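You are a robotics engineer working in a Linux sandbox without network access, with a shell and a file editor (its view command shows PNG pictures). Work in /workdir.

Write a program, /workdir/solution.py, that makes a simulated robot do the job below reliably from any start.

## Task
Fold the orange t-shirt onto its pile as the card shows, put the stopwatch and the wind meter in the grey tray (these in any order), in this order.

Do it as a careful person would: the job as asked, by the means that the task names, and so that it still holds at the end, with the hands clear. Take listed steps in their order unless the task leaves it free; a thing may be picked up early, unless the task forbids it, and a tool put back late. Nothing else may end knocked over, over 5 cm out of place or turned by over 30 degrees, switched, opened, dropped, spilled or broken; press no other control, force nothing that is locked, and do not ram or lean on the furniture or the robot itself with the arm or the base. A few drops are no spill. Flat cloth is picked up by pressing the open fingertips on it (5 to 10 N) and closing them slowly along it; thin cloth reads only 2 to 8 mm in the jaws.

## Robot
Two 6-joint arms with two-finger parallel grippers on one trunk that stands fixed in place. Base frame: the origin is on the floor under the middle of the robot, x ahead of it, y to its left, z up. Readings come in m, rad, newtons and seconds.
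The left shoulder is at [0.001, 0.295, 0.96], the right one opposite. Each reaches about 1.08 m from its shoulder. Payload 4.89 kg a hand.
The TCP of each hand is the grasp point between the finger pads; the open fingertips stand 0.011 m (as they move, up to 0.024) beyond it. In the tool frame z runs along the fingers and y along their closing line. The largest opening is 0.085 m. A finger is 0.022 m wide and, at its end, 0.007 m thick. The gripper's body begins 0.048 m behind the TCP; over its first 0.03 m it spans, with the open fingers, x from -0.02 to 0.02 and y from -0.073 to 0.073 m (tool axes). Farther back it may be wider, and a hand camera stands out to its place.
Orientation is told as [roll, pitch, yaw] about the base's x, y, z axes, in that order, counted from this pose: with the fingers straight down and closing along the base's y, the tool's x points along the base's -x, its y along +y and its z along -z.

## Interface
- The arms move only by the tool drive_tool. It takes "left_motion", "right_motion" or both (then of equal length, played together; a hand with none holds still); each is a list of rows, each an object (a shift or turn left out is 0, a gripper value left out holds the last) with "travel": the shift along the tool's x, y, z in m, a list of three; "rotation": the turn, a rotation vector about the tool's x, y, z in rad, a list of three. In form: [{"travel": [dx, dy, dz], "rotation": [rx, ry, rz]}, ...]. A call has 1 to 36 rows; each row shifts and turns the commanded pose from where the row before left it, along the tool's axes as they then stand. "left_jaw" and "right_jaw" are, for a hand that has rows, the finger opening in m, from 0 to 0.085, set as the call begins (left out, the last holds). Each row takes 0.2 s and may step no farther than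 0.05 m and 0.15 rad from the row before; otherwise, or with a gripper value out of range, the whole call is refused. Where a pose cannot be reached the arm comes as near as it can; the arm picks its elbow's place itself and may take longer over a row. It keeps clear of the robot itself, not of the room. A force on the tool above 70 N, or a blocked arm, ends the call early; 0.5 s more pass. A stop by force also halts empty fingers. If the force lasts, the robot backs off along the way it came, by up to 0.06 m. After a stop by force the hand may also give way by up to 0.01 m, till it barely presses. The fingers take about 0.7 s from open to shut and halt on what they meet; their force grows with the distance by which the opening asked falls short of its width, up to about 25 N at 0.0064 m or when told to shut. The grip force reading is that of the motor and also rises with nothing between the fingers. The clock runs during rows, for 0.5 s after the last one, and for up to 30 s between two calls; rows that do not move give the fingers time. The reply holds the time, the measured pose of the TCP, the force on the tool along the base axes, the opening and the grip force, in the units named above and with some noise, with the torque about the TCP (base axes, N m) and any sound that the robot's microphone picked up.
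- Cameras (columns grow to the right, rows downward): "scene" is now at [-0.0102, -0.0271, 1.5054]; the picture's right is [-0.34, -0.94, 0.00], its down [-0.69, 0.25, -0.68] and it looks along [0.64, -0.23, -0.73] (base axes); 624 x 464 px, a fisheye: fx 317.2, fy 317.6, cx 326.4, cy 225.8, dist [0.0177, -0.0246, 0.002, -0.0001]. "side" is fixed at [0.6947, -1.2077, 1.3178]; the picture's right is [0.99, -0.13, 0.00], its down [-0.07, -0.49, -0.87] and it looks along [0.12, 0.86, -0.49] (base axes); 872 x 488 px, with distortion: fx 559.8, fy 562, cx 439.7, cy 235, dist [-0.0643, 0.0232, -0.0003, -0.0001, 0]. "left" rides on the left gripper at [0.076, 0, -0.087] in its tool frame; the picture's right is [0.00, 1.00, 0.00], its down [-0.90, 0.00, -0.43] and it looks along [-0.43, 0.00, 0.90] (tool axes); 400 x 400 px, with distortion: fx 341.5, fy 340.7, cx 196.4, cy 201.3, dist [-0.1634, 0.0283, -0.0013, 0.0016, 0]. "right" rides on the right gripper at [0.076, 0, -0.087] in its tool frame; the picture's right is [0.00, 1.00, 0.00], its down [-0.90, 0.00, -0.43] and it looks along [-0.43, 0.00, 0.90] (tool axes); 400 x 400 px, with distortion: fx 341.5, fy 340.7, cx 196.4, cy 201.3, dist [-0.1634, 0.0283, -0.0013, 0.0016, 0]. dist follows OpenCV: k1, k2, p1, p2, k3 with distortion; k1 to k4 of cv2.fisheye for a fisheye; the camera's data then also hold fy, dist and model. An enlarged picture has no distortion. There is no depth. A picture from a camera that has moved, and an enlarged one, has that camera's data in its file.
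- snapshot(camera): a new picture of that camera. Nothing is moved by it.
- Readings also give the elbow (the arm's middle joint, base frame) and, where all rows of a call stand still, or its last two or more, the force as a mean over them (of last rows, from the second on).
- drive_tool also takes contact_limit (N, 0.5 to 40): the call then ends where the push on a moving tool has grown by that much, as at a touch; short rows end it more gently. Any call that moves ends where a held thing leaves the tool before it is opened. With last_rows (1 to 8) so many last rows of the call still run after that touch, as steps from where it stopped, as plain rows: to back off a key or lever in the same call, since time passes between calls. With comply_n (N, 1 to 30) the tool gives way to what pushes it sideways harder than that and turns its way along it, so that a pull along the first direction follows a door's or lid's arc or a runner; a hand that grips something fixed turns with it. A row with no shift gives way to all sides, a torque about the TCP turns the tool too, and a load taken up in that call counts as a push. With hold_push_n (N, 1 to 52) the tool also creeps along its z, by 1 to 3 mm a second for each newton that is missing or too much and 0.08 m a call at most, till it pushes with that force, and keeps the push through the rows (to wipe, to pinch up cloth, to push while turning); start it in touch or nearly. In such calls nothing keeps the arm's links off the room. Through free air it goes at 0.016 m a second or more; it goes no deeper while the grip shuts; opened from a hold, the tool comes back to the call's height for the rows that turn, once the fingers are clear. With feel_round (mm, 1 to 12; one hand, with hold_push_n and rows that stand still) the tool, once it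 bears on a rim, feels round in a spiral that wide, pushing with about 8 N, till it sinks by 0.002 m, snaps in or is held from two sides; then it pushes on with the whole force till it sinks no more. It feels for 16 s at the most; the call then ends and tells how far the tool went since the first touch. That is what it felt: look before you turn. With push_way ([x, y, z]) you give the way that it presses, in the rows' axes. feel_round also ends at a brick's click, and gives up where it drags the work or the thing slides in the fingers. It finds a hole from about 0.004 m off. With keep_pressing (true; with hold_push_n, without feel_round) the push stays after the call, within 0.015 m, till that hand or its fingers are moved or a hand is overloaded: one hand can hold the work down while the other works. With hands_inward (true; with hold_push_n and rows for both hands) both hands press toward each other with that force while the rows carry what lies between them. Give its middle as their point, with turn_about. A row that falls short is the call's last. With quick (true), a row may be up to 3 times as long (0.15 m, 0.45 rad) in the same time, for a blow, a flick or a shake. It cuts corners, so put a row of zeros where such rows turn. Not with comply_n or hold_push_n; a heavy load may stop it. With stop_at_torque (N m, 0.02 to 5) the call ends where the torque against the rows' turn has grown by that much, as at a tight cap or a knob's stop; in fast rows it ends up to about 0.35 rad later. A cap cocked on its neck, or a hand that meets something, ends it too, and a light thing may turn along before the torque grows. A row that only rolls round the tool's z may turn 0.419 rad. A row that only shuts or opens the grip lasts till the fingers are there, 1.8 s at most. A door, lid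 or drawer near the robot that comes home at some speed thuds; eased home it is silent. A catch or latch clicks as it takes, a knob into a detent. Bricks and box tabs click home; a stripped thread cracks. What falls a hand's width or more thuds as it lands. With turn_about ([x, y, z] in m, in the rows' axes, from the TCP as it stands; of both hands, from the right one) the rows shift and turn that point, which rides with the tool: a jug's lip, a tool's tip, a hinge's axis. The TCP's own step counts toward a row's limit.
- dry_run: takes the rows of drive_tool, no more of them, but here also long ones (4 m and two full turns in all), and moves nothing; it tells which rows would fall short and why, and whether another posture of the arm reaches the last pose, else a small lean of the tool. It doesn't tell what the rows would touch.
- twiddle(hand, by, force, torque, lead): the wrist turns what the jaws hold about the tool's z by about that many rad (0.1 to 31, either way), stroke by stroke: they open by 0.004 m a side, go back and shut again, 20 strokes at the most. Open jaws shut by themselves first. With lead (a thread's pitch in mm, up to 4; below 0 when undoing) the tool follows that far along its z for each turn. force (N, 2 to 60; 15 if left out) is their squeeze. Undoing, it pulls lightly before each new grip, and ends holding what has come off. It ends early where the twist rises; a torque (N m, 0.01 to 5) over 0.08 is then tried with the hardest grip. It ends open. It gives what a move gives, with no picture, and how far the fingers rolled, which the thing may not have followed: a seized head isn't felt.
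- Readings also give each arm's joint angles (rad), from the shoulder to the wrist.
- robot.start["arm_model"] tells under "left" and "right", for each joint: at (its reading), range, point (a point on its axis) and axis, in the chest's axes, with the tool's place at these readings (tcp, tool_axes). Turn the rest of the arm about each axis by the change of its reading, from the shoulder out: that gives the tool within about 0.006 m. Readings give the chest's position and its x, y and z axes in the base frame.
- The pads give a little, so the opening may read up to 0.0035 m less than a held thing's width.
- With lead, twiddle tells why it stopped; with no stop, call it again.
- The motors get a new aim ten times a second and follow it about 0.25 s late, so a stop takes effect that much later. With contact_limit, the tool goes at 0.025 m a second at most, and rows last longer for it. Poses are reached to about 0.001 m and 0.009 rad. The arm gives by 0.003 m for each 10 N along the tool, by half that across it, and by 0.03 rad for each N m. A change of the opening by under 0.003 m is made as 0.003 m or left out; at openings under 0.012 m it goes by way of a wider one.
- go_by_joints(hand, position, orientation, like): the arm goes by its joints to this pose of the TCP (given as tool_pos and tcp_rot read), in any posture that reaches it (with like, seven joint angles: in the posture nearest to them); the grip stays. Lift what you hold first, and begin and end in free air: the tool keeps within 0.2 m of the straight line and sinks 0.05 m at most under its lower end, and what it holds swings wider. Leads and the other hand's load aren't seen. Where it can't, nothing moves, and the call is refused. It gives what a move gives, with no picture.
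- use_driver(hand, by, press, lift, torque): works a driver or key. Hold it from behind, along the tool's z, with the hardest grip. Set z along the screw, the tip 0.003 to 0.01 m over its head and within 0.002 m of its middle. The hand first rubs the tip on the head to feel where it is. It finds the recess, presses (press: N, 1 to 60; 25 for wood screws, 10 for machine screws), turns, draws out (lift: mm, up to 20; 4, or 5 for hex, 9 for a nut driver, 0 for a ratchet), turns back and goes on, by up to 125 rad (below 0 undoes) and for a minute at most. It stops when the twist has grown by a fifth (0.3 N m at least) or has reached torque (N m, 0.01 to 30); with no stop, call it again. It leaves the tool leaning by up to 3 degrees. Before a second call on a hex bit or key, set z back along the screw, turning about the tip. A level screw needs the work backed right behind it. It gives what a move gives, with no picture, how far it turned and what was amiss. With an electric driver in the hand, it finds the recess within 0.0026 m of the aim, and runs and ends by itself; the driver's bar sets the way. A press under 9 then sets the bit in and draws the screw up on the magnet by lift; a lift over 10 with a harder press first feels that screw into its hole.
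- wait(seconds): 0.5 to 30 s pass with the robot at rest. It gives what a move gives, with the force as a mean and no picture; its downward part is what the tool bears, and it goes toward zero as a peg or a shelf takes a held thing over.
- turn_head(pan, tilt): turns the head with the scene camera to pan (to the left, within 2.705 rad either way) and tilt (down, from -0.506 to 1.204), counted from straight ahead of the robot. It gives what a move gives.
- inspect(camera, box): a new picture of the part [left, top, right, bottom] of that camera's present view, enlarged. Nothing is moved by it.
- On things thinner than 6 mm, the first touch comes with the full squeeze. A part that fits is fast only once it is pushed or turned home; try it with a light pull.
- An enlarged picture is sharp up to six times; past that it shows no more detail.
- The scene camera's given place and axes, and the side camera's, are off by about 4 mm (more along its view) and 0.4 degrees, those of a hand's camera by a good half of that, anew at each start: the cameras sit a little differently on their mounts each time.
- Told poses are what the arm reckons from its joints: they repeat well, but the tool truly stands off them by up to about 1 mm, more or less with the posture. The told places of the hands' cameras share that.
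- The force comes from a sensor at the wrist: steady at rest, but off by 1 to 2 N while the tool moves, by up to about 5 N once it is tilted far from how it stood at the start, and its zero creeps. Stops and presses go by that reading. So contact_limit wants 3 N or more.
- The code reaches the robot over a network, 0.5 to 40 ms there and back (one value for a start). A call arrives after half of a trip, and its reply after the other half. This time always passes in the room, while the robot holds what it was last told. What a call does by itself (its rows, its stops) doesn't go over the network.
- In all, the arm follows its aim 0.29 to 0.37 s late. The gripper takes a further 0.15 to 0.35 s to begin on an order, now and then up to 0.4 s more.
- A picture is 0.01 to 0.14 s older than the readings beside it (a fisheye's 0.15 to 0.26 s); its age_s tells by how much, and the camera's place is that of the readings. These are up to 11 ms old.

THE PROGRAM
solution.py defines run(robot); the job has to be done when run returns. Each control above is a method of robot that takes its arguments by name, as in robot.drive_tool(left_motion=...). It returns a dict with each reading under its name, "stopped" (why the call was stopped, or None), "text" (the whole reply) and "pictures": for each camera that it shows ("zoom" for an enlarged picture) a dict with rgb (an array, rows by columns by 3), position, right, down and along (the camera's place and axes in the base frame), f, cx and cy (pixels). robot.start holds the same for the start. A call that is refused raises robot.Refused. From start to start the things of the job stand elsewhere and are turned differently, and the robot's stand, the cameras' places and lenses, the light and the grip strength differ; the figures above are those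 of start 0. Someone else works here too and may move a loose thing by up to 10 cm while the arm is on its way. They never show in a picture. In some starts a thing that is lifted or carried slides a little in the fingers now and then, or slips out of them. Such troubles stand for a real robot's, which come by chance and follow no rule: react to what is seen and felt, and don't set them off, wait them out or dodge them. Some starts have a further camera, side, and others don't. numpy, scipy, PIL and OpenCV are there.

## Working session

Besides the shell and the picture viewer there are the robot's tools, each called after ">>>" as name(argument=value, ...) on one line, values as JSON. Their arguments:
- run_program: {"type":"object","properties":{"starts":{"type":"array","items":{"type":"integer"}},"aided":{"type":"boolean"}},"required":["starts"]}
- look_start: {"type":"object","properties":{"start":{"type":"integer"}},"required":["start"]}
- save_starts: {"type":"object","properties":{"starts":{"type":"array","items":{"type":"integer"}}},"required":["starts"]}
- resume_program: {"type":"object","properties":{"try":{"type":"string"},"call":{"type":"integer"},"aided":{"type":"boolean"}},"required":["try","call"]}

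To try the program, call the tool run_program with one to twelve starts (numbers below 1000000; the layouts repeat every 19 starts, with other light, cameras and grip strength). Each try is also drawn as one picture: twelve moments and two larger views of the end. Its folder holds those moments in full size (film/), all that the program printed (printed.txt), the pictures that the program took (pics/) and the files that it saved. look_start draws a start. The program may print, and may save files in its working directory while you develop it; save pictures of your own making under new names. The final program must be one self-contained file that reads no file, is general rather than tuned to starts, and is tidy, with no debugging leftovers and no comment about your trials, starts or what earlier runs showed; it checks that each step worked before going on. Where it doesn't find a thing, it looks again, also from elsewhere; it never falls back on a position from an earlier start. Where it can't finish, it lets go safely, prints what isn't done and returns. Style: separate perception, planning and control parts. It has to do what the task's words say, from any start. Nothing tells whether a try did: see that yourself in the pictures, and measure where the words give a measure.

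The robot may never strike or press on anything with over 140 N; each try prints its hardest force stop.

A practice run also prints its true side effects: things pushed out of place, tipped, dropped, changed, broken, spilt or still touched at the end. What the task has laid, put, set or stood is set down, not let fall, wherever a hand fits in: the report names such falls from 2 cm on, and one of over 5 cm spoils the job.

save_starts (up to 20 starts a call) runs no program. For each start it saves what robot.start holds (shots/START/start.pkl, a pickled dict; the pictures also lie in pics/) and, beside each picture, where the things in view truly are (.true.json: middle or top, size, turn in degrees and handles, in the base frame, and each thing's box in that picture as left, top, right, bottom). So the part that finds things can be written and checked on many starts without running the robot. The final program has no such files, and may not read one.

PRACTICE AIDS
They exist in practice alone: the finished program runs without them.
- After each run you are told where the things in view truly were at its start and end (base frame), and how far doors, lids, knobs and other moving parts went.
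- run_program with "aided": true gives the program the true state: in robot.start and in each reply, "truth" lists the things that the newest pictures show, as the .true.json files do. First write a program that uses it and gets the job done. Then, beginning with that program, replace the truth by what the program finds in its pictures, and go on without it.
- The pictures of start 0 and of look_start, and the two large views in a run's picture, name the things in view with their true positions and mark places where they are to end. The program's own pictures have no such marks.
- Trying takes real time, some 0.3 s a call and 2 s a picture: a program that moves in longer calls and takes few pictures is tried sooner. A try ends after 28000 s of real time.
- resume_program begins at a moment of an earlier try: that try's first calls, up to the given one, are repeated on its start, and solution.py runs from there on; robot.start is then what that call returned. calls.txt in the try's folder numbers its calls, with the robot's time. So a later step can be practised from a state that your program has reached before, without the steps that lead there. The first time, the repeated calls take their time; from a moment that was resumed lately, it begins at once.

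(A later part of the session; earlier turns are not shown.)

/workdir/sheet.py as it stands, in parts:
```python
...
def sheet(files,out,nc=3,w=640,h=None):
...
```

>>> run_program(starts=[0,1,2,3,4,6,8,9,10,11,13,17], aided=true)

```text
start 0: the program crashed; ended at 68 s after 30 calls; force stops 0; side effects: none; picture: runs/007_start0/film.png
truly, at the start (base frame, m): orange t-shirt middle [0.869, -0.23, 0.742], its own corners (two of the hem, then the upper outer ends) [[0.609, -0.047, 0.742], [0.609, -0.412, 0.743], [0.996, -0.504, 0.743], [0.996, 0.045, 0.743]], the middle of its top edge [1.093, -0.23, 0.742], 100% lying open; stopwatch middle [0.806, -0.457, 0.749], turned -58.0 degrees; grey tray top [0.738, 0.119, 0.744], turned -106.0 degrees; wind meter middle [0.794, -0.681, 0.749], turned 108.0 degrees; open day tray middle [0.738, 0.119, 0.752], turned -106.0 degrees; folded orange t-shirt middle [0.97, 0.178, 0.771], turned -89.0 degrees
truly, at the end (base frame, m): orange t-shirt middle [0.675, -0.295, 0.751], its own corners (two of the hem, then the upper outer ends) [[0.621, -0.042, 0.753], [0.653, -0.052, 0.76], [0.624, -0.448, 0.759], [0.769, -0.397, 0.751]], the middle of its top edge [0.713, -0.51, 0.742], 39% lying open; stopwatch middle [0.861, -0.707, 0.758], turned -65.0 degrees; grey tray top [0.738, 0.119, 0.744], turned -106.0 degrees; wind meter middle [0.793, -0.681, 0.749], turned 108.0 degrees
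truly, parts that move: blue tool box lid turns from 0 (shut) to 100 (open) degrees: -0 at the start, -0 to -0 on the way, -0 at the end
Traceback (most recent call last):
  File "solution.py", line 394, in run
    c,e=op3(b,T,c,e,'left' if diag else 'right',look,0.1 if diag else 0.17)
        ~~~^^^^^^^^^^^^^^^^^^^^^^^^^^^^^^^^^^^^^^^^^^^^^^^^^^^^^^^^^^^^^^^^
  File "solution.py", line 338, in op3
    b.pinch({h:low(*P[0],op,0.0045)},op,False)
    ~~~~~~~^^^^^^^^^^^^^^^^^^^^^^^^^^^^^^^^^^^
  File "solution.py", line 199, in pinch
    s.travel({**{h:s.back(goals[h]) for h in hs},**{h:extra[h] for h in extra}},jaw={h:opening for h in hs},then={**{h:[(goals[h][0]+0.012*UP,goals[h][1])] for h in hs},**{h:[extra[h]] for h in extra}})
    ~~~~~~~~^^^^^^^^^^^^^^^^^^^^^^^^^^^^^^^^^^^^^^^^^^^^^^^^^^^^^^^^^^^^^^^^^^^^^^^^^^^^^^^^^^^^^^^^^^^^^^^^^^^^^^^^^^^^^^^^^^^^^^^^^^^^^^^^^^^^^^^^^^^^^^^^^^^^^^^^^^^^^^^^^^^^^^^^^^^^^^^^^^^^^^^^^^^^^^
  File "solution.py", line 183, in travel
    n=10; P={h:s.jpath(h,g,n) for h,g in goals.items()}
               ~~~~~~~^^^^^^^
  File "solution.py", line 180, in jpath
    q0=s.arms[h].solve(*s.pose(h))['q']; q1=s.arms[h].solve(*goal)['q']
                        ~~~~~~^^^
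  File "solution.py", line 13, in pose
    return np.array(s.last[h+'_tool_pos'],float), rpy(*s.last[h+'_tcp_rot'])
                    ~~~~~~^^^^^^^^^^^^^^^
KeyError: 'right_tool_pos'

start 1: the program crashed; ended at 65 s after 30 calls; force stops 0; side effects: none; picture: runs/007_start1/film.png
truly, at the start (base frame, m): orange t-shirt middle [0.869, -0.23, 0.742], its own corners (two of the hem, then the upper outer ends) [[0.609, -0.047, 0.742], [0.609, -0.412, 0.743], [0.996, -0.504, 0.743], [0.996, 0.045, 0.743]], the middle of its top edge [1.093, -0.23, 0.742], 100% lying open; stopwatch middle [0.835, -0.533, 0.749], turned -12.0 degrees; grey tray top [0.694, 0.09, 0.744], turned -89.0 degrees; wind meter middle [0.733, -0.642, 0.749], turned -81.0 degrees; open day tray middle [0.694, 0.09, 0.752], turned -89.0 degrees
truly, at the end (base frame, m): orange t-shirt middle [0.687, -0.287, 0.752], its own corners (two of the hem, then the upper outer ends) [[0.659, -0.03, 0.755], [0.639, -0.044, 0.767], [0.622, -0.43, 0.752], [0.765, -0.396, 0.751]], the middle of its top edge [0.704, -0.506, 0.742], 35% lying open; stopwatch middle [0.859, -0.699, 0.749], turned -3.0 degrees; grey tray top [0.694, 0.09, 0.744], turned -89.0 degrees; wind meter middle [0.733, -0.642, 0.749], turned -81.0 degrees
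truly, parts that move: blue tool box lid turns from 0 (shut) to 100 (open) degrees: -0 at the start, -0 to -0 on the way, -0 at the end
Traceback (most recent call last):
  File "solution.py", line 394, in run
    c,e=op3(b,T,c,e,'left' if diag else 'right',look,0.1 if diag else 0.17)
        ~~~^^^^^^^^^^^^^^^^^^^^^^^^^^^^^^^^^^^^^^^^^^^^^^^^^^^^^^^^^^^^^^^^
  File "solution.py", line 338, in op3
    b.pinch({h:low(*P[0],op,0.0045)},op,False)
    ~~~~~~~^^^^^^^^^^^^^^^^^^^^^^^^^^^^^^^^^^^
  File "solution.py", line 199, in pinch
    s.travel({**{h:s.back(goals[h]) for h in hs},**{h:extra[h] for h in extra}},jaw={h:opening for h in hs},then={**{h:[(goals[h][0]+0.012*UP,goals[h][1])] for h in hs},**{h:[extra[h]] for h in extra}})
    ~~~~~~~~^^^^^^^^^^^^^^^^^^^^^^^^^^^^^^^^^^^^^^^^^^^^^^^^^^^^^^^^^^^^^^^^^^^^^^^^^^^^^^^^^^^^^^^^^^^^^^^^^^^^^^^^^^^^^^^^^^^^^^^^^^^^^^^^^^^^^^^^^^^^^^^^^^^^^^^^^^^^^^^^^^^^^^^^^^^^^^^^^^^^^^^^^^^^^^
  File "solution.py", line 183, in travel
    n=10; P={h:s.jpath(h,g,n) for h,g in goals.items()}
               ~~~~~~~^^^^^^^
  File "solution.py", line 180, in jpath
    q0=s.arms[h].solve(*s.pose(h))['q']; q1=s.arms[h].solve(*goal)['q']
                        ~~~~~~^^^
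  File "solution.py", line 13, in pose
    return np.array(s.last[h+'_tool_pos'],float), rpy(*s.last[h+'_tcp_rot'])
                    ~~~~~~^^^^^^^^^^^^^^^
KeyError: 'right_tool_pos'

start 2: the program crashed; ended at 72 s after 30 calls; force stops 0; side effects: none; picture: runs/007_start2/film.png
truly, at the start (base frame, m): orange t-shirt middle [0.869, -0.23, 0.742], its own corners (two of the hem, then the upper outer ends) [[0.609, -0.047, 0.742], [0.609, -0.412, 0.743], [0.996, -0.504, 0.743], [0.996, 0.045, 0.743]], the middle of its top edge [1.093, -0.23, 0.742], 100% lying open; stopwatch middle [0.724, -0.572, 0.749], turned -121.0 degrees; grey tray top [0.717, 0.093, 0.744], turned -94.0 degrees; wind meter middle [0.878, -0.605, 0.749], turned 12.0 degrees; open day tray middle [0.717, 0.093, 0.752], turned -94.0 degrees; folded orange t-shirt middle [0.97, 0.178, 0.771], turned -89.0 degrees; folded orange t-shirt middle [0.978, 0.182, 0.75], turned -91.0 degrees
truly, at the end (base frame, m): orange t-shirt middle [0.678, -0.293, 0.751], its own corners (two of the hem, then the upper outer ends) [[0.63, -0.043, 0.745], [0.626, -0.055, 0.773], [0.65, -0.445, 0.762], [0.769, -0.391, 0.754]], the middle of its top edge [0.713, -0.509, 0.742], 37% lying open; stopwatch middle [0.68, -0.699, 0.749], turned -107.0 degrees; grey tray top [0.717, 0.093, 0.744], turned -94.0 degrees; wind meter middle [0.878, -0.605, 0.749], turned 12.0 degrees
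truly, parts that move: blue tool box lid turns from 0 (shut) to 100 (open) degrees: -0 at the start, -0 to -0 on the way, -0 at the end
Traceback (most recent call last):
  File "solution.py", line 394, in run
    c,e=op3(b,T,c,e,'left' if diag else 'right',look,0.1 if diag else 0.17)
        ~~~^^^^^^^^^^^^^^^^^^^^^^^^^^^^^^^^^^^^^^^^^^^^^^^^^^^^^^^^^^^^^^^^
  File "solution.py", line 338, in op3
    b.pinch({h:low(*P[0],op,0.0045)},op,False)
    ~~~~~~~^^^^^^^^^^^^^^^^^^^^^^^^^^^^^^^^^^^
  File "solution.py", line 199, in pinch
    s.travel({**{h:s.back(goals[h]) for h in hs},**{h:extra[h] for h in extra}},jaw={h:opening for h in hs},then={**{h:[(goals[h][0]+0.012*UP,goals[h][1])] for h in hs},**{h:[extra[h]] for h in extra}})
    ~~~~~~~~^^^^^^^^^^^^^^^^^^^^^^^^^^^^^^^^^^^^^^^^^^^^^^^^^^^^^^^^^^^^^^^^^^^^^^^^^^^^^^^^^^^^^^^^^^^^^^^^^^^^^^^^^^^^^^^^^^^^^^^^^^^^^^^^^^^^^^^^^^^^^^^^^^^^^^^^^^^^^^^^^^^^^^^^^^^^^^^^^^^^^^^^^^^^^^
  File "solution.py", line 183, in travel
    n=10; P={h:s.jpath(h,g,n) for h,g in goals.items()}
               ~~~~~~~^^^^^^^
  File "solution.py", line 180, in jpath
    q0=s.arms[h].solve(*s.pose(h))['q']; q1=s.arms[h].solve(*goal)['q']
                        ~~~~~~^^^
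  File "solution.py", line 13, in pose
    return np.array(s.last[h+'_tool_pos'],float), rpy(*s.last[h+'_tcp_rot'])
                    ~~~~~~^^^^^^^^^^^^^^^
KeyError: 'right_tool_pos'

start 3: the program crashed; ended at 75 s after 30 calls; force stops 0; side effects: none; picture: runs/007_start3/film.png
truly, at the start (base frame, m): orange t-shirt middle [0.869, -0.23, 0.742], its own corners (two of the hem, then the upper outer ends) [[0.609, -0.047, 0.742], [0.609, -0.412, 0.743], [0.996, -0.504, 0.743], [0.996, 0.045, 0.743]], the middle of its top edge [1.093, -0.23, 0.742], 100% lying open; stopwatch middle [0.833, -0.492, 0.749], turned -64.0 degrees; grey tray top [0.709, 0.115, 0.744], turned -72.0 degrees; wind meter middle [0.894, -0.649, 0.749], turned 110.0 degrees; open day tray middle [0.709, 0.115, 0.752], turned -72.0 degrees
truly, at the end (base frame, m): orange t-shirt middle [0.682, -0.292, 0.752], its own corners (two of the hem, then the upper outer ends) [[0.646, -0.039, 0.758], [0.658, -0.044, 0.758], [0.614, -0.427, 0.754], [0.764, -0.394, 0.754]], the middle of its top edge [0.695, -0.503, 0.742], 35% lying open; stopwatch middle [0.679, -0.701, 0.749], turned -60.0 degrees; grey tray top [0.709, 0.115, 0.744], turned -72.0 degrees; wind meter middle [0.894, -0.649, 0.749], turned 110.0 degrees
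truly, parts that move: blue tool box lid turns from 0 (shut) to 100 (open) degrees: -0 at the start, -0 to -0 on the way, -0 at the end
Traceback (most recent call last):
  File "solution.py", line 394, in run
    c,e=op3(b,T,c,e,'left' if diag else 'right',look,0.1 if diag else 0.17)
        ~~~^^^^^^^^^^^^^^^^^^^^^^^^^^^^^^^^^^^^^^^^^^^^^^^^^^^^^^^^^^^^^^^^
  File "solution.py", line 338, in op3
    b.pinch({h:low(*P[0],op,0.0045)},op,False)
    ~~~~~~~^^^^^^^^^^^^^^^^^^^^^^^^^^^^^^^^^^^
  File "solution.py", line 199, in pinch
    s.travel({**{h:s.back(goals[h]) for h in hs},**{h:extra[h] for h in extra}},jaw={h:opening for h in hs},then={**{h:[(goals[h][0]+0.012*UP,goals[h][1])] for h in hs},**{h:[extra[h]] for h in extra}})
    ~~~~~~~~^^^^^^^^^^^^^^^^^^^^^^^^^^^^^^^^^^^^^^^^^^^^^^^^^^^^^^^^^^^^^^^^^^^^^^^^^^^^^^^^^^^^^^^^^^^^^^^^^^^^^^^^^^^^^^^^^^^^^^^^^^^^^^^^^^^^^^^^^^^^^^^^^^^^^^^^^^^^^^^^^^^^^^^^^^^^^^^^^^^^^^^^^^^^^^
  File "solution.py", line 183, in travel
    n=10; P={h:s.jpath(h,g,n) for h,g in goals.items()}
               ~~~~~~~^^^^^^^
  File "solution.py", line 180, in jpath
    q0=s.arms[h].solve(*s.pose(h))['q']; q1=s.arms[h].solve(*goal)['q']
                        ~~~~~~^^^
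  File "solution.py", line 13, in pose
    return np.array(s.last[h+'_tool_pos'],float), rpy(*s.last[h+'_tcp_rot'])
                    ~~~~~~^^^^^^^^^^^^^^^
KeyError: 'right_tool_pos'

start 4: the program crashed; ended at 70 s after 30 calls; force stops 0; side effects: none; picture: runs/007_start4/film.png
truly, at the start (base frame, m): orange t-shirt middle [0.869, -0.28, 0.742], its own corners (two of the hem, then the upper outer ends) [[0.609, -0.097, 0.742], [0.61, -0.462, 0.743], [0.996, -0.554, 0.743], [0.996, -0.005, 0.743]], the middle of its top edge [1.093, -0.28, 0.742], 100% lying open; stopwatch middle [0.759, -0.508, 0.749], turned -118.0 degrees; grey tray top [0.698, 0.044, 0.744], turned -93.0 degrees; wind meter middle [0.833, -0.644, 0.749], turned 173.0 degrees; open day tray middle [0.698, 0.044, 0.752], turned -93.0 degrees
truly, at the end (base frame, m): orange t-shirt middle [0.696, -0.346, 0.752], its own corners (two of the hem, then the upper outer ends) [[0.613, -0.104, 0.745], [0.632, -0.113, 0.758], [0.667, -0.505, 0.751], [0.798, -0.438, 0.75]], the middle of its top edge [0.751, -0.554, 0.742], 36% lying open; stopwatch middle [0.68, -0.75, 0.749], turned -111.0 degrees; grey tray top [0.698, 0.044, 0.744], turned -93.0 degrees; wind meter middle [0.833, -0.644, 0.749], turned 173.0 degrees
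truly, parts that move: blue tool box lid turns from 0 (shut) to 100 (open) degrees: -0 at the start, -0 to -0 on the way, -0 at the end
Traceback (most recent call last):
  File "solution.py", line 394, in run
    c,e=op3(b,T,c,e,'left' if diag else 'right',look,0.1 if diag else 0.17)
        ~~~^^^^^^^^^^^^^^^^^^^^^^^^^^^^^^^^^^^^^^^^^^^^^^^^^^^^^^^^^^^^^^^^
  File "solution.py", line 338, in op3
    b.pinch({h:low(*P[0],op,0.0045)},op,False)
    ~~~~~~~^^^^^^^^^^^^^^^^^^^^^^^^^^^^^^^^^^^
  File "solution.py", line 199, in pinch
    s.travel({**{h:s.back(goals[h]) for h in hs},**{h:extra[h] for h in extra}},jaw={h:opening for h in hs},then={**{h:[(goals[h][0]+0.012*UP,goals[h][1])] for h in hs},**{h:[extra[h]] for h in extra}})
    ~~~~~~~~^^^^^^^^^^^^^^^^^^^^^^^^^^^^^^^^^^^^^^^^^^^^^^^^^^^^^^^^^^^^^^^^^^^^^^^^^^^^^^^^^^^^^^^^^^^^^^^^^^^^^^^^^^^^^^^^^^^^^^^^^^^^^^^^^^^^^^^^^^^^^^^^^^^^^^^^^^^^^^^^^^^^^^^^^^^^^^^^^^^^^^^^^^^^^^
  File "solution.py", line 183, in travel
    n=10; P={h:s.jpath(h,g,n) for h,g in goals.items()}
               ~~~~~~~^^^^^^^
  File "solution.py", line 180, in jpath
    q0=s.arms[h].solve(*s.pose(h))['q']; q1=s.arms[h].solve(*goal)['q']
                        ~~~~~~^^^
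  File "solution.py", line 13, in pose
    return np.array(s.last[h+'_tool_pos'],float), rpy(*s.last[h+'_tcp_rot'])
                    ~~~~~~^^^^^^^^^^^^^^^
KeyError: 'right_tool_pos'

start 6: the program crashed; ended at 75 s after 35 calls; force stops 0; side effects: none; picture: runs/007_start6/film.png
truly, at the start (base frame, m): orange t-shirt middle [0.869, -0.33, 0.742], its own corners (two of the hem, then the upper outer ends) [[0.609, -0.147, 0.742], [0.61, -0.512, 0.743], [0.996, -0.604, 0.743], [0.996, -0.055, 0.743]], the middle of its top edge [1.093, -0.33, 0.742], 100% lying open; stopwatch middle [0.822, -0.599, 0.749], turned -54.0 degrees; grey tray top [0.715, -0.002, 0.744], turned -88.0 degrees; wind meter middle [0.693, -0.597, 0.749], turned 92.0 degrees; open day tray middle [0.715, -0.002, 0.752], turned -88.0 degrees; folded orange t-shirt middle [0.97, 0.078, 0.771], turned -89.0 degrees; folded orange t-shirt middle [0.978, 0.082, 0.75], turned -91.0 degrees
truly, at the end (base frame, m): orange t-shirt middle [0.7, -0.388, 0.753], its own corners (two of the hem, then the upper outer ends) [[0.616, -0.146, 0.748], [0.643, -0.154, 0.762], [0.653, -0.546, 0.752], [0.79, -0.485, 0.763]], the middle of its top edge [0.761, -0.593, 0.742], 35% lying open; stopwatch middle [0.859, -0.8, 0.749], turned -41.0 degrees; grey tray top [0.715, -0.002, 0.744], turned -88.0 degrees; wind meter middle [0.68, -0.799, 0.749], turned 90.0 degrees
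truly, parts that move: blue tool box lid turns from 0 (shut) to 100 (open) degrees: -0 at the start, -0 to -0 on the way, -0 at the end
Traceback (most recent call last):
  File "solution.py", line 394, in run
    c,e=op3(b,T,c,e,'left' if diag else 'right',look,0.1 if diag else 0.17)
        ~~~^^^^^^^^^^^^^^^^^^^^^^^^^^^^^^^^^^^^^^^^^^^^^^^^^^^^^^^^^^^^^^^^
  File "solution.py", line 338, in op3
    b.pinch({h:low(*P[0],op,0.0045)},op,False)
    ~~~~~~~^^^^^^^^^^^^^^^^^^^^^^^^^^^^^^^^^^^
  File "solution.py", line 199, in pinch
    s.travel({**{h:s.back(goals[h]) for h in hs},**{h:extra[h] for h in extra}},jaw={h:opening for h in hs},then={**{h:[(goals[h][0]+0.012*UP,goals[h][1])] for h in hs},**{h:[extra[h]] for h in extra}})
    ~~~~~~~~^^^^^^^^^^^^^^^^^^^^^^^^^^^^^^^^^^^^^^^^^^^^^^^^^^^^^^^^^^^^^^^^^^^^^^^^^^^^^^^^^^^^^^^^^^^^^^^^^^^^^^^^^^^^^^^^^^^^^^^^^^^^^^^^^^^^^^^^^^^^^^^^^^^^^^^^^^^^^^^^^^^^^^^^^^^^^^^^^^^^^^^^^^^^^^
  File "solution.py", line 183, in travel
    n=10; P={h:s.jpath(h,g,n) for h,g in goals.items()}
               ~~~~~~~^^^^^^^
  File "solution.py", line 180, in jpath
    q0=s.arms[h].solve(*s.pose(h))['q']; q1=s.arms[h].solve(*goal)['q']
                        ~~~~~~^^^
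  File "solution.py", line 13, in pose
    return np.array(s.last[h+'_tool_pos'],float), rpy(*s.last[h+'_tcp_rot'])
                    ~~~~~~^^^^^^^^^^^^^^^
KeyError: 'right_tool_pos'

start 8: the program crashed; ended at 64 s after 26 calls; force stops 0; side effects: none; picture: runs/007_start8/film.png
truly, at the start (base frame, m): orange t-shirt middle [0.706, 0.523, 0.742], its own corners (two of the hem, then the upper outer ends) [[0.394, 0.468, 0.742], [0.652, 0.21, 0.743], [0.99, 0.418, 0.743], [0.602, 0.806, 0.743]], the middle of its top edge [0.865, 0.681, 0.742], 100% lying open; stopwatch middle [0.801, 0.263, 0.749], turned -46.0 degrees; grey tray top [0.351, 0.669, 0.744], turned -49.0 degrees; wind meter middle [0.847, 0.154, 0.749], turned 101.0 degrees; spare servo pack middle [0.445, -0.361, 0.74], turned 39.0 degrees; open day tray middle [0.351, 0.669, 0.752], turned -49.0 degrees; spare receiver pack middle [0.537, -0.269, 0.74], turned 50.0 degrees; folded orange t-shirt middle [0.49, 0.882, 0.771], turned -44.0 degrees
truly, at the end (base frame, m): orange t-shirt middle [0.68, 0.547, 0.751], its own corners (two of the hem, then the upper outer ends) [[0.528, 0.349, 0.763], [0.515, 0.353, 0.748], [0.811, 0.608, 0.749], [0.71, 0.702, 0.765]], the middle of its top edge [0.809, 0.721, 0.742], 36% lying open; stopwatch middle [0.751, 0.183, 0.749], turned 11.0 degrees; grey tray top [0.351, 0.669, 0.744], turned -49.0 degrees; wind meter middle [0.847, 0.154, 0.749], turned 101.0 degrees; spare servo pack middle [0.445, -0.361, 0.74], turned 39.0 degrees; spare receiver pack middle [0.537, -0.269, 0.74], turned 50.0 degrees
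truly, parts that move: blue tool box lid turns from 0 (shut) to 100 (open) degrees: -0 at the start, -0 to -0 on the way, -0 at the end
Traceback (most recent call last):
  File "solution.py", line 394, in run
    c,e=op3(b,T,c,e,'left' if diag else 'right',look,0.1 if diag else 0.17)
        ~~~^^^^^^^^^^^^^^^^^^^^^^^^^^^^^^^^^^^^^^^^^^^^^^^^^^^^^^^^^^^^^^^^
  File "solution.py", line 338, in op3
    b.pinch({h:low(*P[0],op,0.0045)},op,False)
    ~~~~~~~^^^^^^^^^^^^^^^^^^^^^^^^^^^^^^^^^^^
  File "solution.py", line 199, in pinch
    s.travel({**{h:s.back(goals[h]) for h in hs},**{h:extra[h] for h in extra}},jaw={h:opening for h in hs},then={**{h:[(goals[h][0]+0.012*UP,goals[h][1])] for h in hs},**{h:[extra[h]] for h in extra}})
    ~~~~~~~~^^^^^^^^^^^^^^^^^^^^^^^^^^^^^^^^^^^^^^^^^^^^^^^^^^^^^^^^^^^^^^^^^^^^^^^^^^^^^^^^^^^^^^^^^^^^^^^^^^^^^^^^^^^^^^^^^^^^^^^^^^^^^^^^^^^^^^^^^^^^^^^^^^^^^^^^^^^^^^^^^^^^^^^^^^^^^^^^^^^^^^^^^^^^^^
  File "solution.py", line 183, in travel
    n=10; P={h:s.jpath(h,g,n) for h,g in goals.items()}
               ~~~~~~~^^^^^^^
  File "solution.py", line 180, in jpath
    q0=s.arms[h].solve(*s.pose(h))['q']; q1=s.arms[h].solve(*goal)['q']
                        ~~~~~~^^^
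  File "solution.py", line 13, in pose
    return np.array(s.last[h+'_tool_pos'],float), rpy(*s.last[h+'_tcp_rot'])
                    ~~~~~~^^^^^^^^^^^^^^^
KeyError: 'left_tool_pos'

start 9: the program crashed; ended at 68 s after 30 calls; force stops 0; side effects: none; picture: runs/007_start9/film.png
truly, at the start (base frame, m): orange t-shirt middle [0.869, -0.23, 0.742], its own corners (two of the hem, then the upper outer ends) [[0.609, -0.048, 0.742], [0.609, -0.412, 0.743], [0.996, -0.504, 0.743], [0.996, 0.044, 0.743]], the middle of its top edge [1.093, -0.23, 0.742], 100% lying open; stopwatch middle [0.87, -0.603, 0.749], turned -178.0 degrees; grey tray top [0.737, 0.119, 0.744], turned -91.0 degrees; wind meter middle [0.698, -0.548, 0.749], turned -177.0 degrees; open day tray middle [0.737, 0.119, 0.752], turned -91.0 degrees; folded orange t-shirt middle [0.97, 0.177, 0.771], turned -89.0 degrees; folded orange t-shirt middle [0.978, 0.182, 0.75], turned -91.0 degrees
truly, at the end (base frame, m): orange t-shirt middle [0.682, -0.296, 0.752], its own corners (two of the hem, then the upper outer ends) [[0.628, -0.044, 0.746], [0.675, -0.05, 0.755], [0.632, -0.437, 0.771], [0.776, -0.393, 0.75]], the middle of its top edge [0.708, -0.509, 0.742], 37% lying open; stopwatch middle [0.87, -0.603, 0.749], turned -178.0 degrees; grey tray top [0.737, 0.119, 0.744], turned -91.0 degrees; wind meter middle [0.681, -0.7, 0.749], turned -90.0 degrees
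truly, parts that move: blue tool box lid turns from 0 (shut) to 100 (open) degrees: -0 at the start, -0 to -0 on the way, -0 at the end
Traceback (most recent call last):
  File "solution.py", line 394, in run
    c,e=op3(b,T,c,e,'left' if diag else 'right',look,0.1 if diag else 0.17)
        ~~~^^^^^^^^^^^^^^^^^^^^^^^^^^^^^^^^^^^^^^^^^^^^^^^^^^^^^^^^^^^^^^^^
  File "solution.py", line 338, in op3
    b.pinch({h:low(*P[0],op,0.0045)},op,False)
    ~~~~~~~^^^^^^^^^^^^^^^^^^^^^^^^^^^^^^^^^^^
  File "solution.py", line 199, in pinch
    s.travel({**{h:s.back(goals[h]) for h in hs},**{h:extra[h] for h in extra}},jaw={h:opening for h in hs},then={**{h:[(goals[h][0]+0.012*UP,goals[h][1])] for h in hs},**{h:[extra[h]] for h in extra}})
    ~~~~~~~~^^^^^^^^^^^^^^^^^^^^^^^^^^^^^^^^^^^^^^^^^^^^^^^^^^^^^^^^^^^^^^^^^^^^^^^^^^^^^^^^^^^^^^^^^^^^^^^^^^^^^^^^^^^^^^^^^^^^^^^^^^^^^^^^^^^^^^^^^^^^^^^^^^^^^^^^^^^^^^^^^^^^^^^^^^^^^^^^^^^^^^^^^^^^^^
  File "solution.py", line 183, in travel
    n=10; P={h:s.jpath(h,g,n) for h,g in goals.items()}
               ~~~~~~~^^^^^^^
  File "solution.py", line 180, in jpath
    q0=s.arms[h].solve(*s.pose(h))['q']; q1=s.arms[h].solve(*goal)['q']
                        ~~~~~~^^^
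  File "solution.py", line 13, in pose
    return np.array(s.last[h+'_tool_pos'],float), rpy(*s.last[h+'_tcp_rot'])
                    ~~~~~~^^^^^^^^^^^^^^^
KeyError: 'right_tool_pos'

start 10: the program crashed; ended at 73 s after 30 calls; force stops 0; side effects: none; picture: runs/007_start10/film.png
truly, at the start (base frame, m): orange t-shirt middle [0.869, -0.28, 0.742], its own corners (two of the hem, then the upper outer ends) [[0.609, -0.097, 0.742], [0.61, -0.462, 0.743], [0.996, -0.554, 0.743], [0.996, -0.005, 0.743]], the middle of its top edge [1.093, -0.28, 0.742], 100% lying open; stopwatch middle [0.796, -0.565, 0.749], turned -108.0 degrees; grey tray top [0.733, 0.056, 0.744], turned -102.0 degrees; wind meter middle [0.689, -0.679, 0.749], turned -102.0 degrees; open day tray middle [0.733, 0.056, 0.752], turned -102.0 degrees; folded orange t-shirt middle [0.97, 0.128, 0.771], turned -89.0 degrees; folded orange t-shirt middle [0.978, 0.132, 0.75], turned -91.0 degrees
truly, at the end (base frame, m): orange t-shirt middle [0.697, -0.344, 0.751], its own corners (two of the hem, then the upper outer ends) [[0.633, -0.093, 0.746], [0.646, -0.108, 0.753], [0.676, -0.507, 0.768], [0.8, -0.439, 0.751]], the middle of its top edge [0.748, -0.555, 0.742], 37% lying open; stopwatch middle [0.859, -0.75, 0.749], turned -99.0 degrees; grey tray top [0.733, 0.056, 0.744], turned -102.0 degrees; wind meter middle [0.689, -0.679, 0.749], turned -102.0 degrees
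truly, parts that move: blue tool box lid turns from 0 (shut) to 100 (open) degrees: -0 at the start, -0 to -0 on the way, -0 at the end
Traceback (most recent call last):
  File "solution.py", line 394, in run
    c,e=op3(b,T,c,e,'left' if diag else 'right',look,0.1 if diag else 0.17)
        ~~~^^^^^^^^^^^^^^^^^^^^^^^^^^^^^^^^^^^^^^^^^^^^^^^^^^^^^^^^^^^^^^^^
  File "solution.py", line 338, in op3
    b.pinch({h:low(*P[0],op,0.0045)},op,False)
    ~~~~~~~^^^^^^^^^^^^^^^^^^^^^^^^^^^^^^^^^^^
  File "solution.py", line 199, in pinch
    s.travel({**{h:s.back(goals[h]) for h in hs},**{h:extra[h] for h in extra}},jaw={h:opening for h in hs},then={**{h:[(goals[h][0]+0.012*UP,goals[h][1])] for h in hs},**{h:[extra[h]] for h in extra}})
    ~~~~~~~~^^^^^^^^^^^^^^^^^^^^^^^^^^^^^^^^^^^^^^^^^^^^^^^^^^^^^^^^^^^^^^^^^^^^^^^^^^^^^^^^^^^^^^^^^^^^^^^^^^^^^^^^^^^^^^^^^^^^^^^^^^^^^^^^^^^^^^^^^^^^^^^^^^^^^^^^^^^^^^^^^^^^^^^^^^^^^^^^^^^^^^^^^^^^^^
  File "solution.py", line 183, in travel
    n=10; P={h:s.jpath(h,g,n) for h,g in goals.items()}
               ~~~~~~~^^^^^^^
  File "solution.py", line 180, in jpath
    q0=s.arms[h].solve(*s.pose(h))['q']; q1=s.arms[h].solve(*goal)['q']
                        ~~~~~~^^^
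  File "solution.py", line 13, in pose
    return np.array(s.last[h+'_tool_pos'],float), rpy(*s.last[h+'_tcp_rot'])
                    ~~~~~~^^^^^^^^^^^^^^^
KeyError: 'right_tool_pos'

start 11: the program crashed; ended at 57 s after 21 calls; force stops 0; side effects: none; picture: runs/007_start11/film.png
truly, at the start (base frame, m): orange t-shirt middle [0.706, 0.523, 0.742], its own corners (two of the hem, then the upper outer ends) [[0.394, 0.468, 0.742], [0.652, 0.21, 0.743], [0.99, 0.418, 0.743], [0.602, 0.806, 0.743]], the middle of its top edge [0.865, 0.681, 0.742], 100% lying open; stopwatch middle [0.982, 0.229, 0.749], turned 21.0 degrees; grey tray top [0.347, 0.62, 0.744], turned -45.0 degrees; wind meter middle [0.889, 0.19, 0.749], turned -137.0 degrees; open day tray middle [0.347, 0.62, 0.752], turned -45.0 degrees; spare servo pack middle [0.445, -0.361, 0.74], turned 39.0 degrees; spare receiver pack middle [0.537, -0.269, 0.74], turned 50.0 degrees; folded orange t-shirt middle [0.49, 0.882, 0.771], turned -44.0 degrees; folded orange t-shirt middle [0.493, 0.891, 0.75], turned -46.0 degrees
truly, at the end (base frame, m): orange t-shirt middle [0.679, 0.547, 0.752], its own corners (two of the hem, then the upper outer ends) [[0.521, 0.352, 0.76], [0.511, 0.36, 0.747], [0.812, 0.604, 0.746], [0.721, 0.66, 0.765]], the middle of its top edge [0.812, 0.717, 0.742], 37% lying open; stopwatch middle [0.982, 0.229, 0.749], turned 21.0 degrees; grey tray top [0.347, 0.62, 0.744], turned -45.0 degrees; wind meter middle [0.889, 0.19, 0.749], turned -137.0 degrees; spare servo pack middle [0.445, -0.361, 0.74], turned 39.0 degrees; spare receiver pack middle [0.537, -0.269, 0.74], turned 50.0 degrees
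truly, parts that move: blue tool box lid turns from 0 (shut) to 100 (open) degrees: -0 at the start, -0 to -0 on the way, -0 at the end
Traceback (most recent call last):
  File "solution.py", line 394, in run
    c,e=op3(b,T,c,e,'left' if diag else 'right',look,0.1 if diag else 0.17)
        ~~~^^^^^^^^^^^^^^^^^^^^^^^^^^^^^^^^^^^^^^^^^^^^^^^^^^^^^^^^^^^^^^^^
  File "solution.py", line 338, in op3
    b.pinch({h:low(*P[0],op,0.0045)},op,False)
    ~~~~~~~^^^^^^^^^^^^^^^^^^^^^^^^^^^^^^^^^^^
  File "solution.py", line 199, in pinch
    s.travel({**{h:s.back(goals[h]) for h in hs},**{h:extra[h] for h in extra}},jaw={h:opening for h in hs},then={**{h:[(goals[h][0]+0.012*UP,goals[h][1])] for h in hs},**{h:[extra[h]] for h in extra}})
    ~~~~~~~~^^^^^^^^^^^^^^^^^^^^^^^^^^^^^^^^^^^^^^^^^^^^^^^^^^^^^^^^^^^^^^^^^^^^^^^^^^^^^^^^^^^^^^^^^^^^^^^^^^^^^^^^^^^^^^^^^^^^^^^^^^^^^^^^^^^^^^^^^^^^^^^^^^^^^^^^^^^^^^^^^^^^^^^^^^^^^^^^^^^^^^^^^^^^^^
  File "solution.py", line 183, in travel
    n=10; P={h:s.jpath(h,g,n) for h,g in goals.items()}
               ~~~~~~~^^^^^^^
  File "solution.py", line 180, in jpath
    q0=s.arms[h].solve(*s.pose(h))['q']; q1=s.arms[h].solve(*goal)['q']
                        ~~~~~~^^^
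  File "solution.py", line 13, in pose
    return np.array(s.last[h+'_tool_pos'],float), rpy(*s.last[h+'_tcp_rot'])
                    ~~~~~~^^^^^^^^^^^^^^^
KeyError: 'left_tool_pos'

start 13: the program crashed; ended at 64 s after 26 calls; force stops 0; side effects: none; picture: runs/007_start13/film.png
truly, at the start (base frame, m): orange t-shirt middle [0.742, 0.487, 0.742], its own corners (two of the hem, then the upper outer ends) [[0.429, 0.433, 0.742], [0.687, 0.175, 0.743], [1.026, 0.383, 0.743], [0.637, 0.771, 0.743]], the middle of its top edge [0.9, 0.646, 0.742], 100% lying open; stopwatch middle [0.875, 0.29, 0.749], turned -65.0 degrees; grey tray top [0.398, 0.585, 0.744], turned -43.0 degrees; wind meter middle [0.992, 0.259, 0.749], turned 40.0 degrees; open day tray middle [0.398, 0.585, 0.752], turned -43.0 degrees; spare receiver pack middle [0.573, -0.304, 0.74], turned 50.0 degrees
truly, at the end (base frame, m): orange t-shirt middle [0.716, 0.503, 0.751], its own corners (two of the hem, then the upper outer ends) [[0.576, 0.293, 0.763], [0.574, 0.292, 0.747], [0.85, 0.564, 0.755], [0.749, 0.638, 0.772]], the middle of its top edge [0.848, 0.678, 0.742], 39% lying open; stopwatch middle [0.863, 0.098, 0.749], turned -12.0 degrees; grey tray top [0.398, 0.585, 0.744], turned -43.0 degrees; wind meter middle [0.992, 0.259, 0.749], turned 40.0 degrees; spare servo pack middle [0.481, -0.396, 0.74], turned 39.0 degrees; spare receiver pack middle [0.573, -0.304, 0.74], turned 50.0 degrees
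truly, parts that move: blue tool box lid turns from 0 (shut) to 100 (open) degrees: -0 at the start, -0 to -0 on the way, -0 at the end
Traceback (most recent call last):
  File "solution.py", line 394, in run
    c,e=op3(b,T,c,e,'left' if diag else 'right',look,0.1 if diag else 0.17)
        ~~~^^^^^^^^^^^^^^^^^^^^^^^^^^^^^^^^^^^^^^^^^^^^^^^^^^^^^^^^^^^^^^^^
  File "solution.py", line 338, in op3
    b.pinch({h:low(*P[0],op,0.0045)},op,False)
    ~~~~~~~^^^^^^^^^^^^^^^^^^^^^^^^^^^^^^^^^^^
  File "solution.py", line 199, in pinch
    s.travel({**{h:s.back(goals[h]) for h in hs},**{h:extra[h] for h in extra}},jaw={h:opening for h in hs},then={**{h:[(goals[h][0]+0.012*UP,goals[h][1])] for h in hs},**{h:[extra[h]] for h in extra}})
    ~~~~~~~~^^^^^^^^^^^^^^^^^^^^^^^^^^^^^^^^^^^^^^^^^^^^^^^^^^^^^^^^^^^^^^^^^^^^^^^^^^^^^^^^^^^^^^^^^^^^^^^^^^^^^^^^^^^^^^^^^^^^^^^^^^^^^^^^^^^^^^^^^^^^^^^^^^^^^^^^^^^^^^^^^^^^^^^^^^^^^^^^^^^^^^^^^^^^^^
  File "solution.py", line 183, in travel
    n=10; P={h:s.jpath(h,g,n) for h,g in goals.items()}
               ~~~~~~~^^^^^^^
  File "solution.py", line 180, in jpath
    q0=s.arms[h].solve(*s.pose(h))['q']; q1=s.arms[h].solve(*goal)['q']
                        ~~~~~~^^^
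  File "solution.py", line 13, in pose
    return np.array(s.last[h+'_tool_pos'],float), rpy(*s.last[h+'_tcp_rot'])
                    ~~~~~~^^^^^^^^^^^^^^^
KeyError: 'left_tool_pos'

start 17: the program crashed; ended at 73 s after 30 calls; force stops 0; side effects: none; picture: runs/007_start17/film.png
truly, at the start (base frame, m): orange t-shirt middle [0.869, -0.33, 0.742], its own corners (two of the hem, then the upper outer ends) [[0.609, -0.147, 0.742], [0.61, -0.512, 0.743], [0.996, -0.604, 0.743], [0.996, -0.055, 0.743]], the middle of its top edge [1.093, -0.33, 0.742], 100% lying open; stopwatch middle [0.831, -0.614, 0.749], turned -75.0 degrees; grey tray top [0.708, 0.016, 0.744], turned -85.0 degrees; wind meter middle [0.847, -0.721, 0.749], turned 128.0 degrees; open day tray middle [0.708, 0.016, 0.752], turned -85.0 degrees
truly, at the end (base frame, m): orange t-shirt middle [0.7, -0.387, 0.751], its own corners (two of the hem, then the upper outer ends) [[0.642, -0.137, 0.748], [0.648, -0.145, 0.769], [0.645, -0.534, 0.746], [0.785, -0.486, 0.762]], the middle of its top edge [0.746, -0.6, 0.742], 36% lying open; stopwatch middle [0.677, -0.802, 0.749], turned -63.0 degrees; grey tray top [0.708, 0.016, 0.744], turned -85.0 degrees; wind meter middle [0.847, -0.721, 0.749], turned 128.0 degrees
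truly, parts that move: blue tool box lid turns from 0 (shut) to 100 (open) degrees: -0 at the start, -0 to -0 on the way, -0 at the end
Traceback (most recent call last):
  File "solution.py", line 394, in run
    c,e=op3(b,T,c,e,'left' if diag else 'right',look,0.1 if diag else 0.17)
        ~~~^^^^^^^^^^^^^^^^^^^^^^^^^^^^^^^^^^^^^^^^^^^^^^^^^^^^^^^^^^^^^^^^
  File "solution.py", line 338, in op3
    b.pinch({h:low(*P[0],op,0.0045)},op,False)
    ~~~~~~~^^^^^^^^^^^^^^^^^^^^^^^^^^^^^^^^^^^
  File "solution.py", line 199, in pinch
    s.travel({**{h:s.back(goals[h]) for h in hs},**{h:extra[h] for h in extra}},jaw={h:opening for h in hs},then={**{h:[(goals[h][0]+0.012*UP,goals[h][1])] for h in hs},**{h:[extra[h]] for h in extra}})
    ~~~~~~~~^^^^^^^^^^^^^^^^^^^^^^^^^^^^^^^^^^^^^^^^^^^^^^^^^^^^^^^^^^^^^^^^^^^^^^^^^^^^^^^^^^^^^^^^^^^^^^^^^^^^^^^^^^^^^^^^^^^^^^^^^^^^^^^^^^^^^^^^^^^^^^^^^^^^^^^^^^^^^^^^^^^^^^^^^^^^^^^^^^^^^^^^^^^^^^
  File "solution.py", line 183, in travel
    n=10; P={h:s.jpath(h,g,n) for h,g in goals.items()}
               ~~~~~~~^^^^^^^
  File "solution.py", line 180, in jpath
    q0=s.arms[h].solve(*s.pose(h))['q']; q1=s.arms[h].solve(*goal)['q']
                        ~~~~~~^^^
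  File "solution.py", line 13, in pose
    return np.array(s.last[h+'_tool_pos'],float), rpy(*s.last[h+'_tcp_rot'])
                    ~~~~~~^^^^^^^^^^^^^^^
KeyError: 'right_tool_pos'
```

```bash
cd /workdir && cat sheet.py && ls runs/007_start0 runs/007_start0/pics && python3 -c "
from sheet import sheet
sheet(['runs/007_start%d/m_strip.png'%k for k in [0,1,2,3,4,6,8,9,10,11,13,17]],'pics/sheet.png',4,440)"; grep -h 'strip L' runs/007_*/log.txt; cat runs/007_start0/calls.txt | cut -c1-100
```

```text
import sys,glob,cv2,numpy as np,os
def sheet(files,out,nc=3,w=640,h=None):
    ims=[]
    for f in files:
        im=cv2.imread(f); s=w/im.shape[1]
        hh=h or int(w*0.6)
        s=min(s,hh/im.shape[0]); im=cv2.resize(im,None,fx=s,fy=s,interpolation=cv2.INTER_AREA)
        c=np.zeros((hh,w,3),np.uint8); c[:im.shape[0],:im.shape[1]]=im[:hh,:w]
        cv2.putText(c,os.path.basename(f)[:-4],(5,18),0,0.6,(0,255,0),2); ims.append(c)
    while len(ims)%nc: ims.append(ims[0]*0)
    cv2.imwrite(out,np.vstack([np.hstack(ims[i:i+nc]) for i in range(0,len(ims),nc)]))
if __name__=='__main__':
    # sheet.py RUN [pattern] [nc] [w]
    d=sorted(glob.glob('runs/*'))[-1] if len(sys.argv)<2 or sys.argv[1]=='-' else glob.glob('runs/%s*'%sys.argv[1])[0]
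    pats=(sys.argv[2] if len(sys.argv)>2 else '*').split(',')
    fs=sorted(set(f for p in pats for f in glob.glob(d+'/pics/'+p+'.png') if not os.path.basename(f).startswith('000')))
    sheet(fs,'pics/sheet.png',int(sys.argv[3]) if len(sys.argv)>3 else 3,int(sys.argv[4]) if len(sys.argv)>4 else 600); print(d,len(fs))
runs/007_start0:
calls.txt
film
film.png
log.txt
m_strip.png
pics
printed.txt
solution.py

runs/007_start0/pics:
000_left.json
000_left.png
000_right.json
000_right.png
000_scene.json
000_scene.png
000_side.json
000_side.png
023_zoom.json
023_zoom.png
024_scene.json
024_scene.png
025_scene.json
025_scene.png
031_zoom.json
031_zoom.png
035_zoom.json
035_zoom.png
039_right.json
039_right.png
strip L 0.482 W 0.140
strip L 0.426 W 0.124
strip L 0.490 W 0.135
strip L 0.484 W 0.135
strip L 0.426 W 0.140
strip L 0.373 W 0.125
strip L 0.410 W 0.132
strip L 0.407 W 0.124
strip L 0.375 W 0.128
strip L 0.414 W 0.124
strip L 0.493 W 0.134
strip L 0.484 W 0.138
1 3.8 s drive_tool
2 6.1 s drive_tool
3 8.4 s drive_tool
4 10.6 s drive_tool
5 11.9 s drive_tool
6 15.8 s drive_tool
7 16.7 s drive_tool
8 19.8 s drive_tool
9 20.8 s drive_tool
10 26.0 s drive_tool
11 26.9 s drive_tool
12 29.8 s drive_tool
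13 35.1 s drive_tool
14 40.2 s drive_tool
15 41.5 s drive_tool
16 43.3 s drive_tool
17 43.4 s inspect
18 43.4 s snapshot
19 43.5 s snapshot
20 46.6 s drive_tool
21 47.5 s drive_tool
22 53.4 s drive_tool
23 57.1 s drive_tool
24 57.2 s inspect
25 58.5 s drive_tool
26 60.4 s drive_tool
27 60.5 s inspect
28 65.2 s drive_tool
29 67.9 s drive_tool
30 67.9 s snapshot
```

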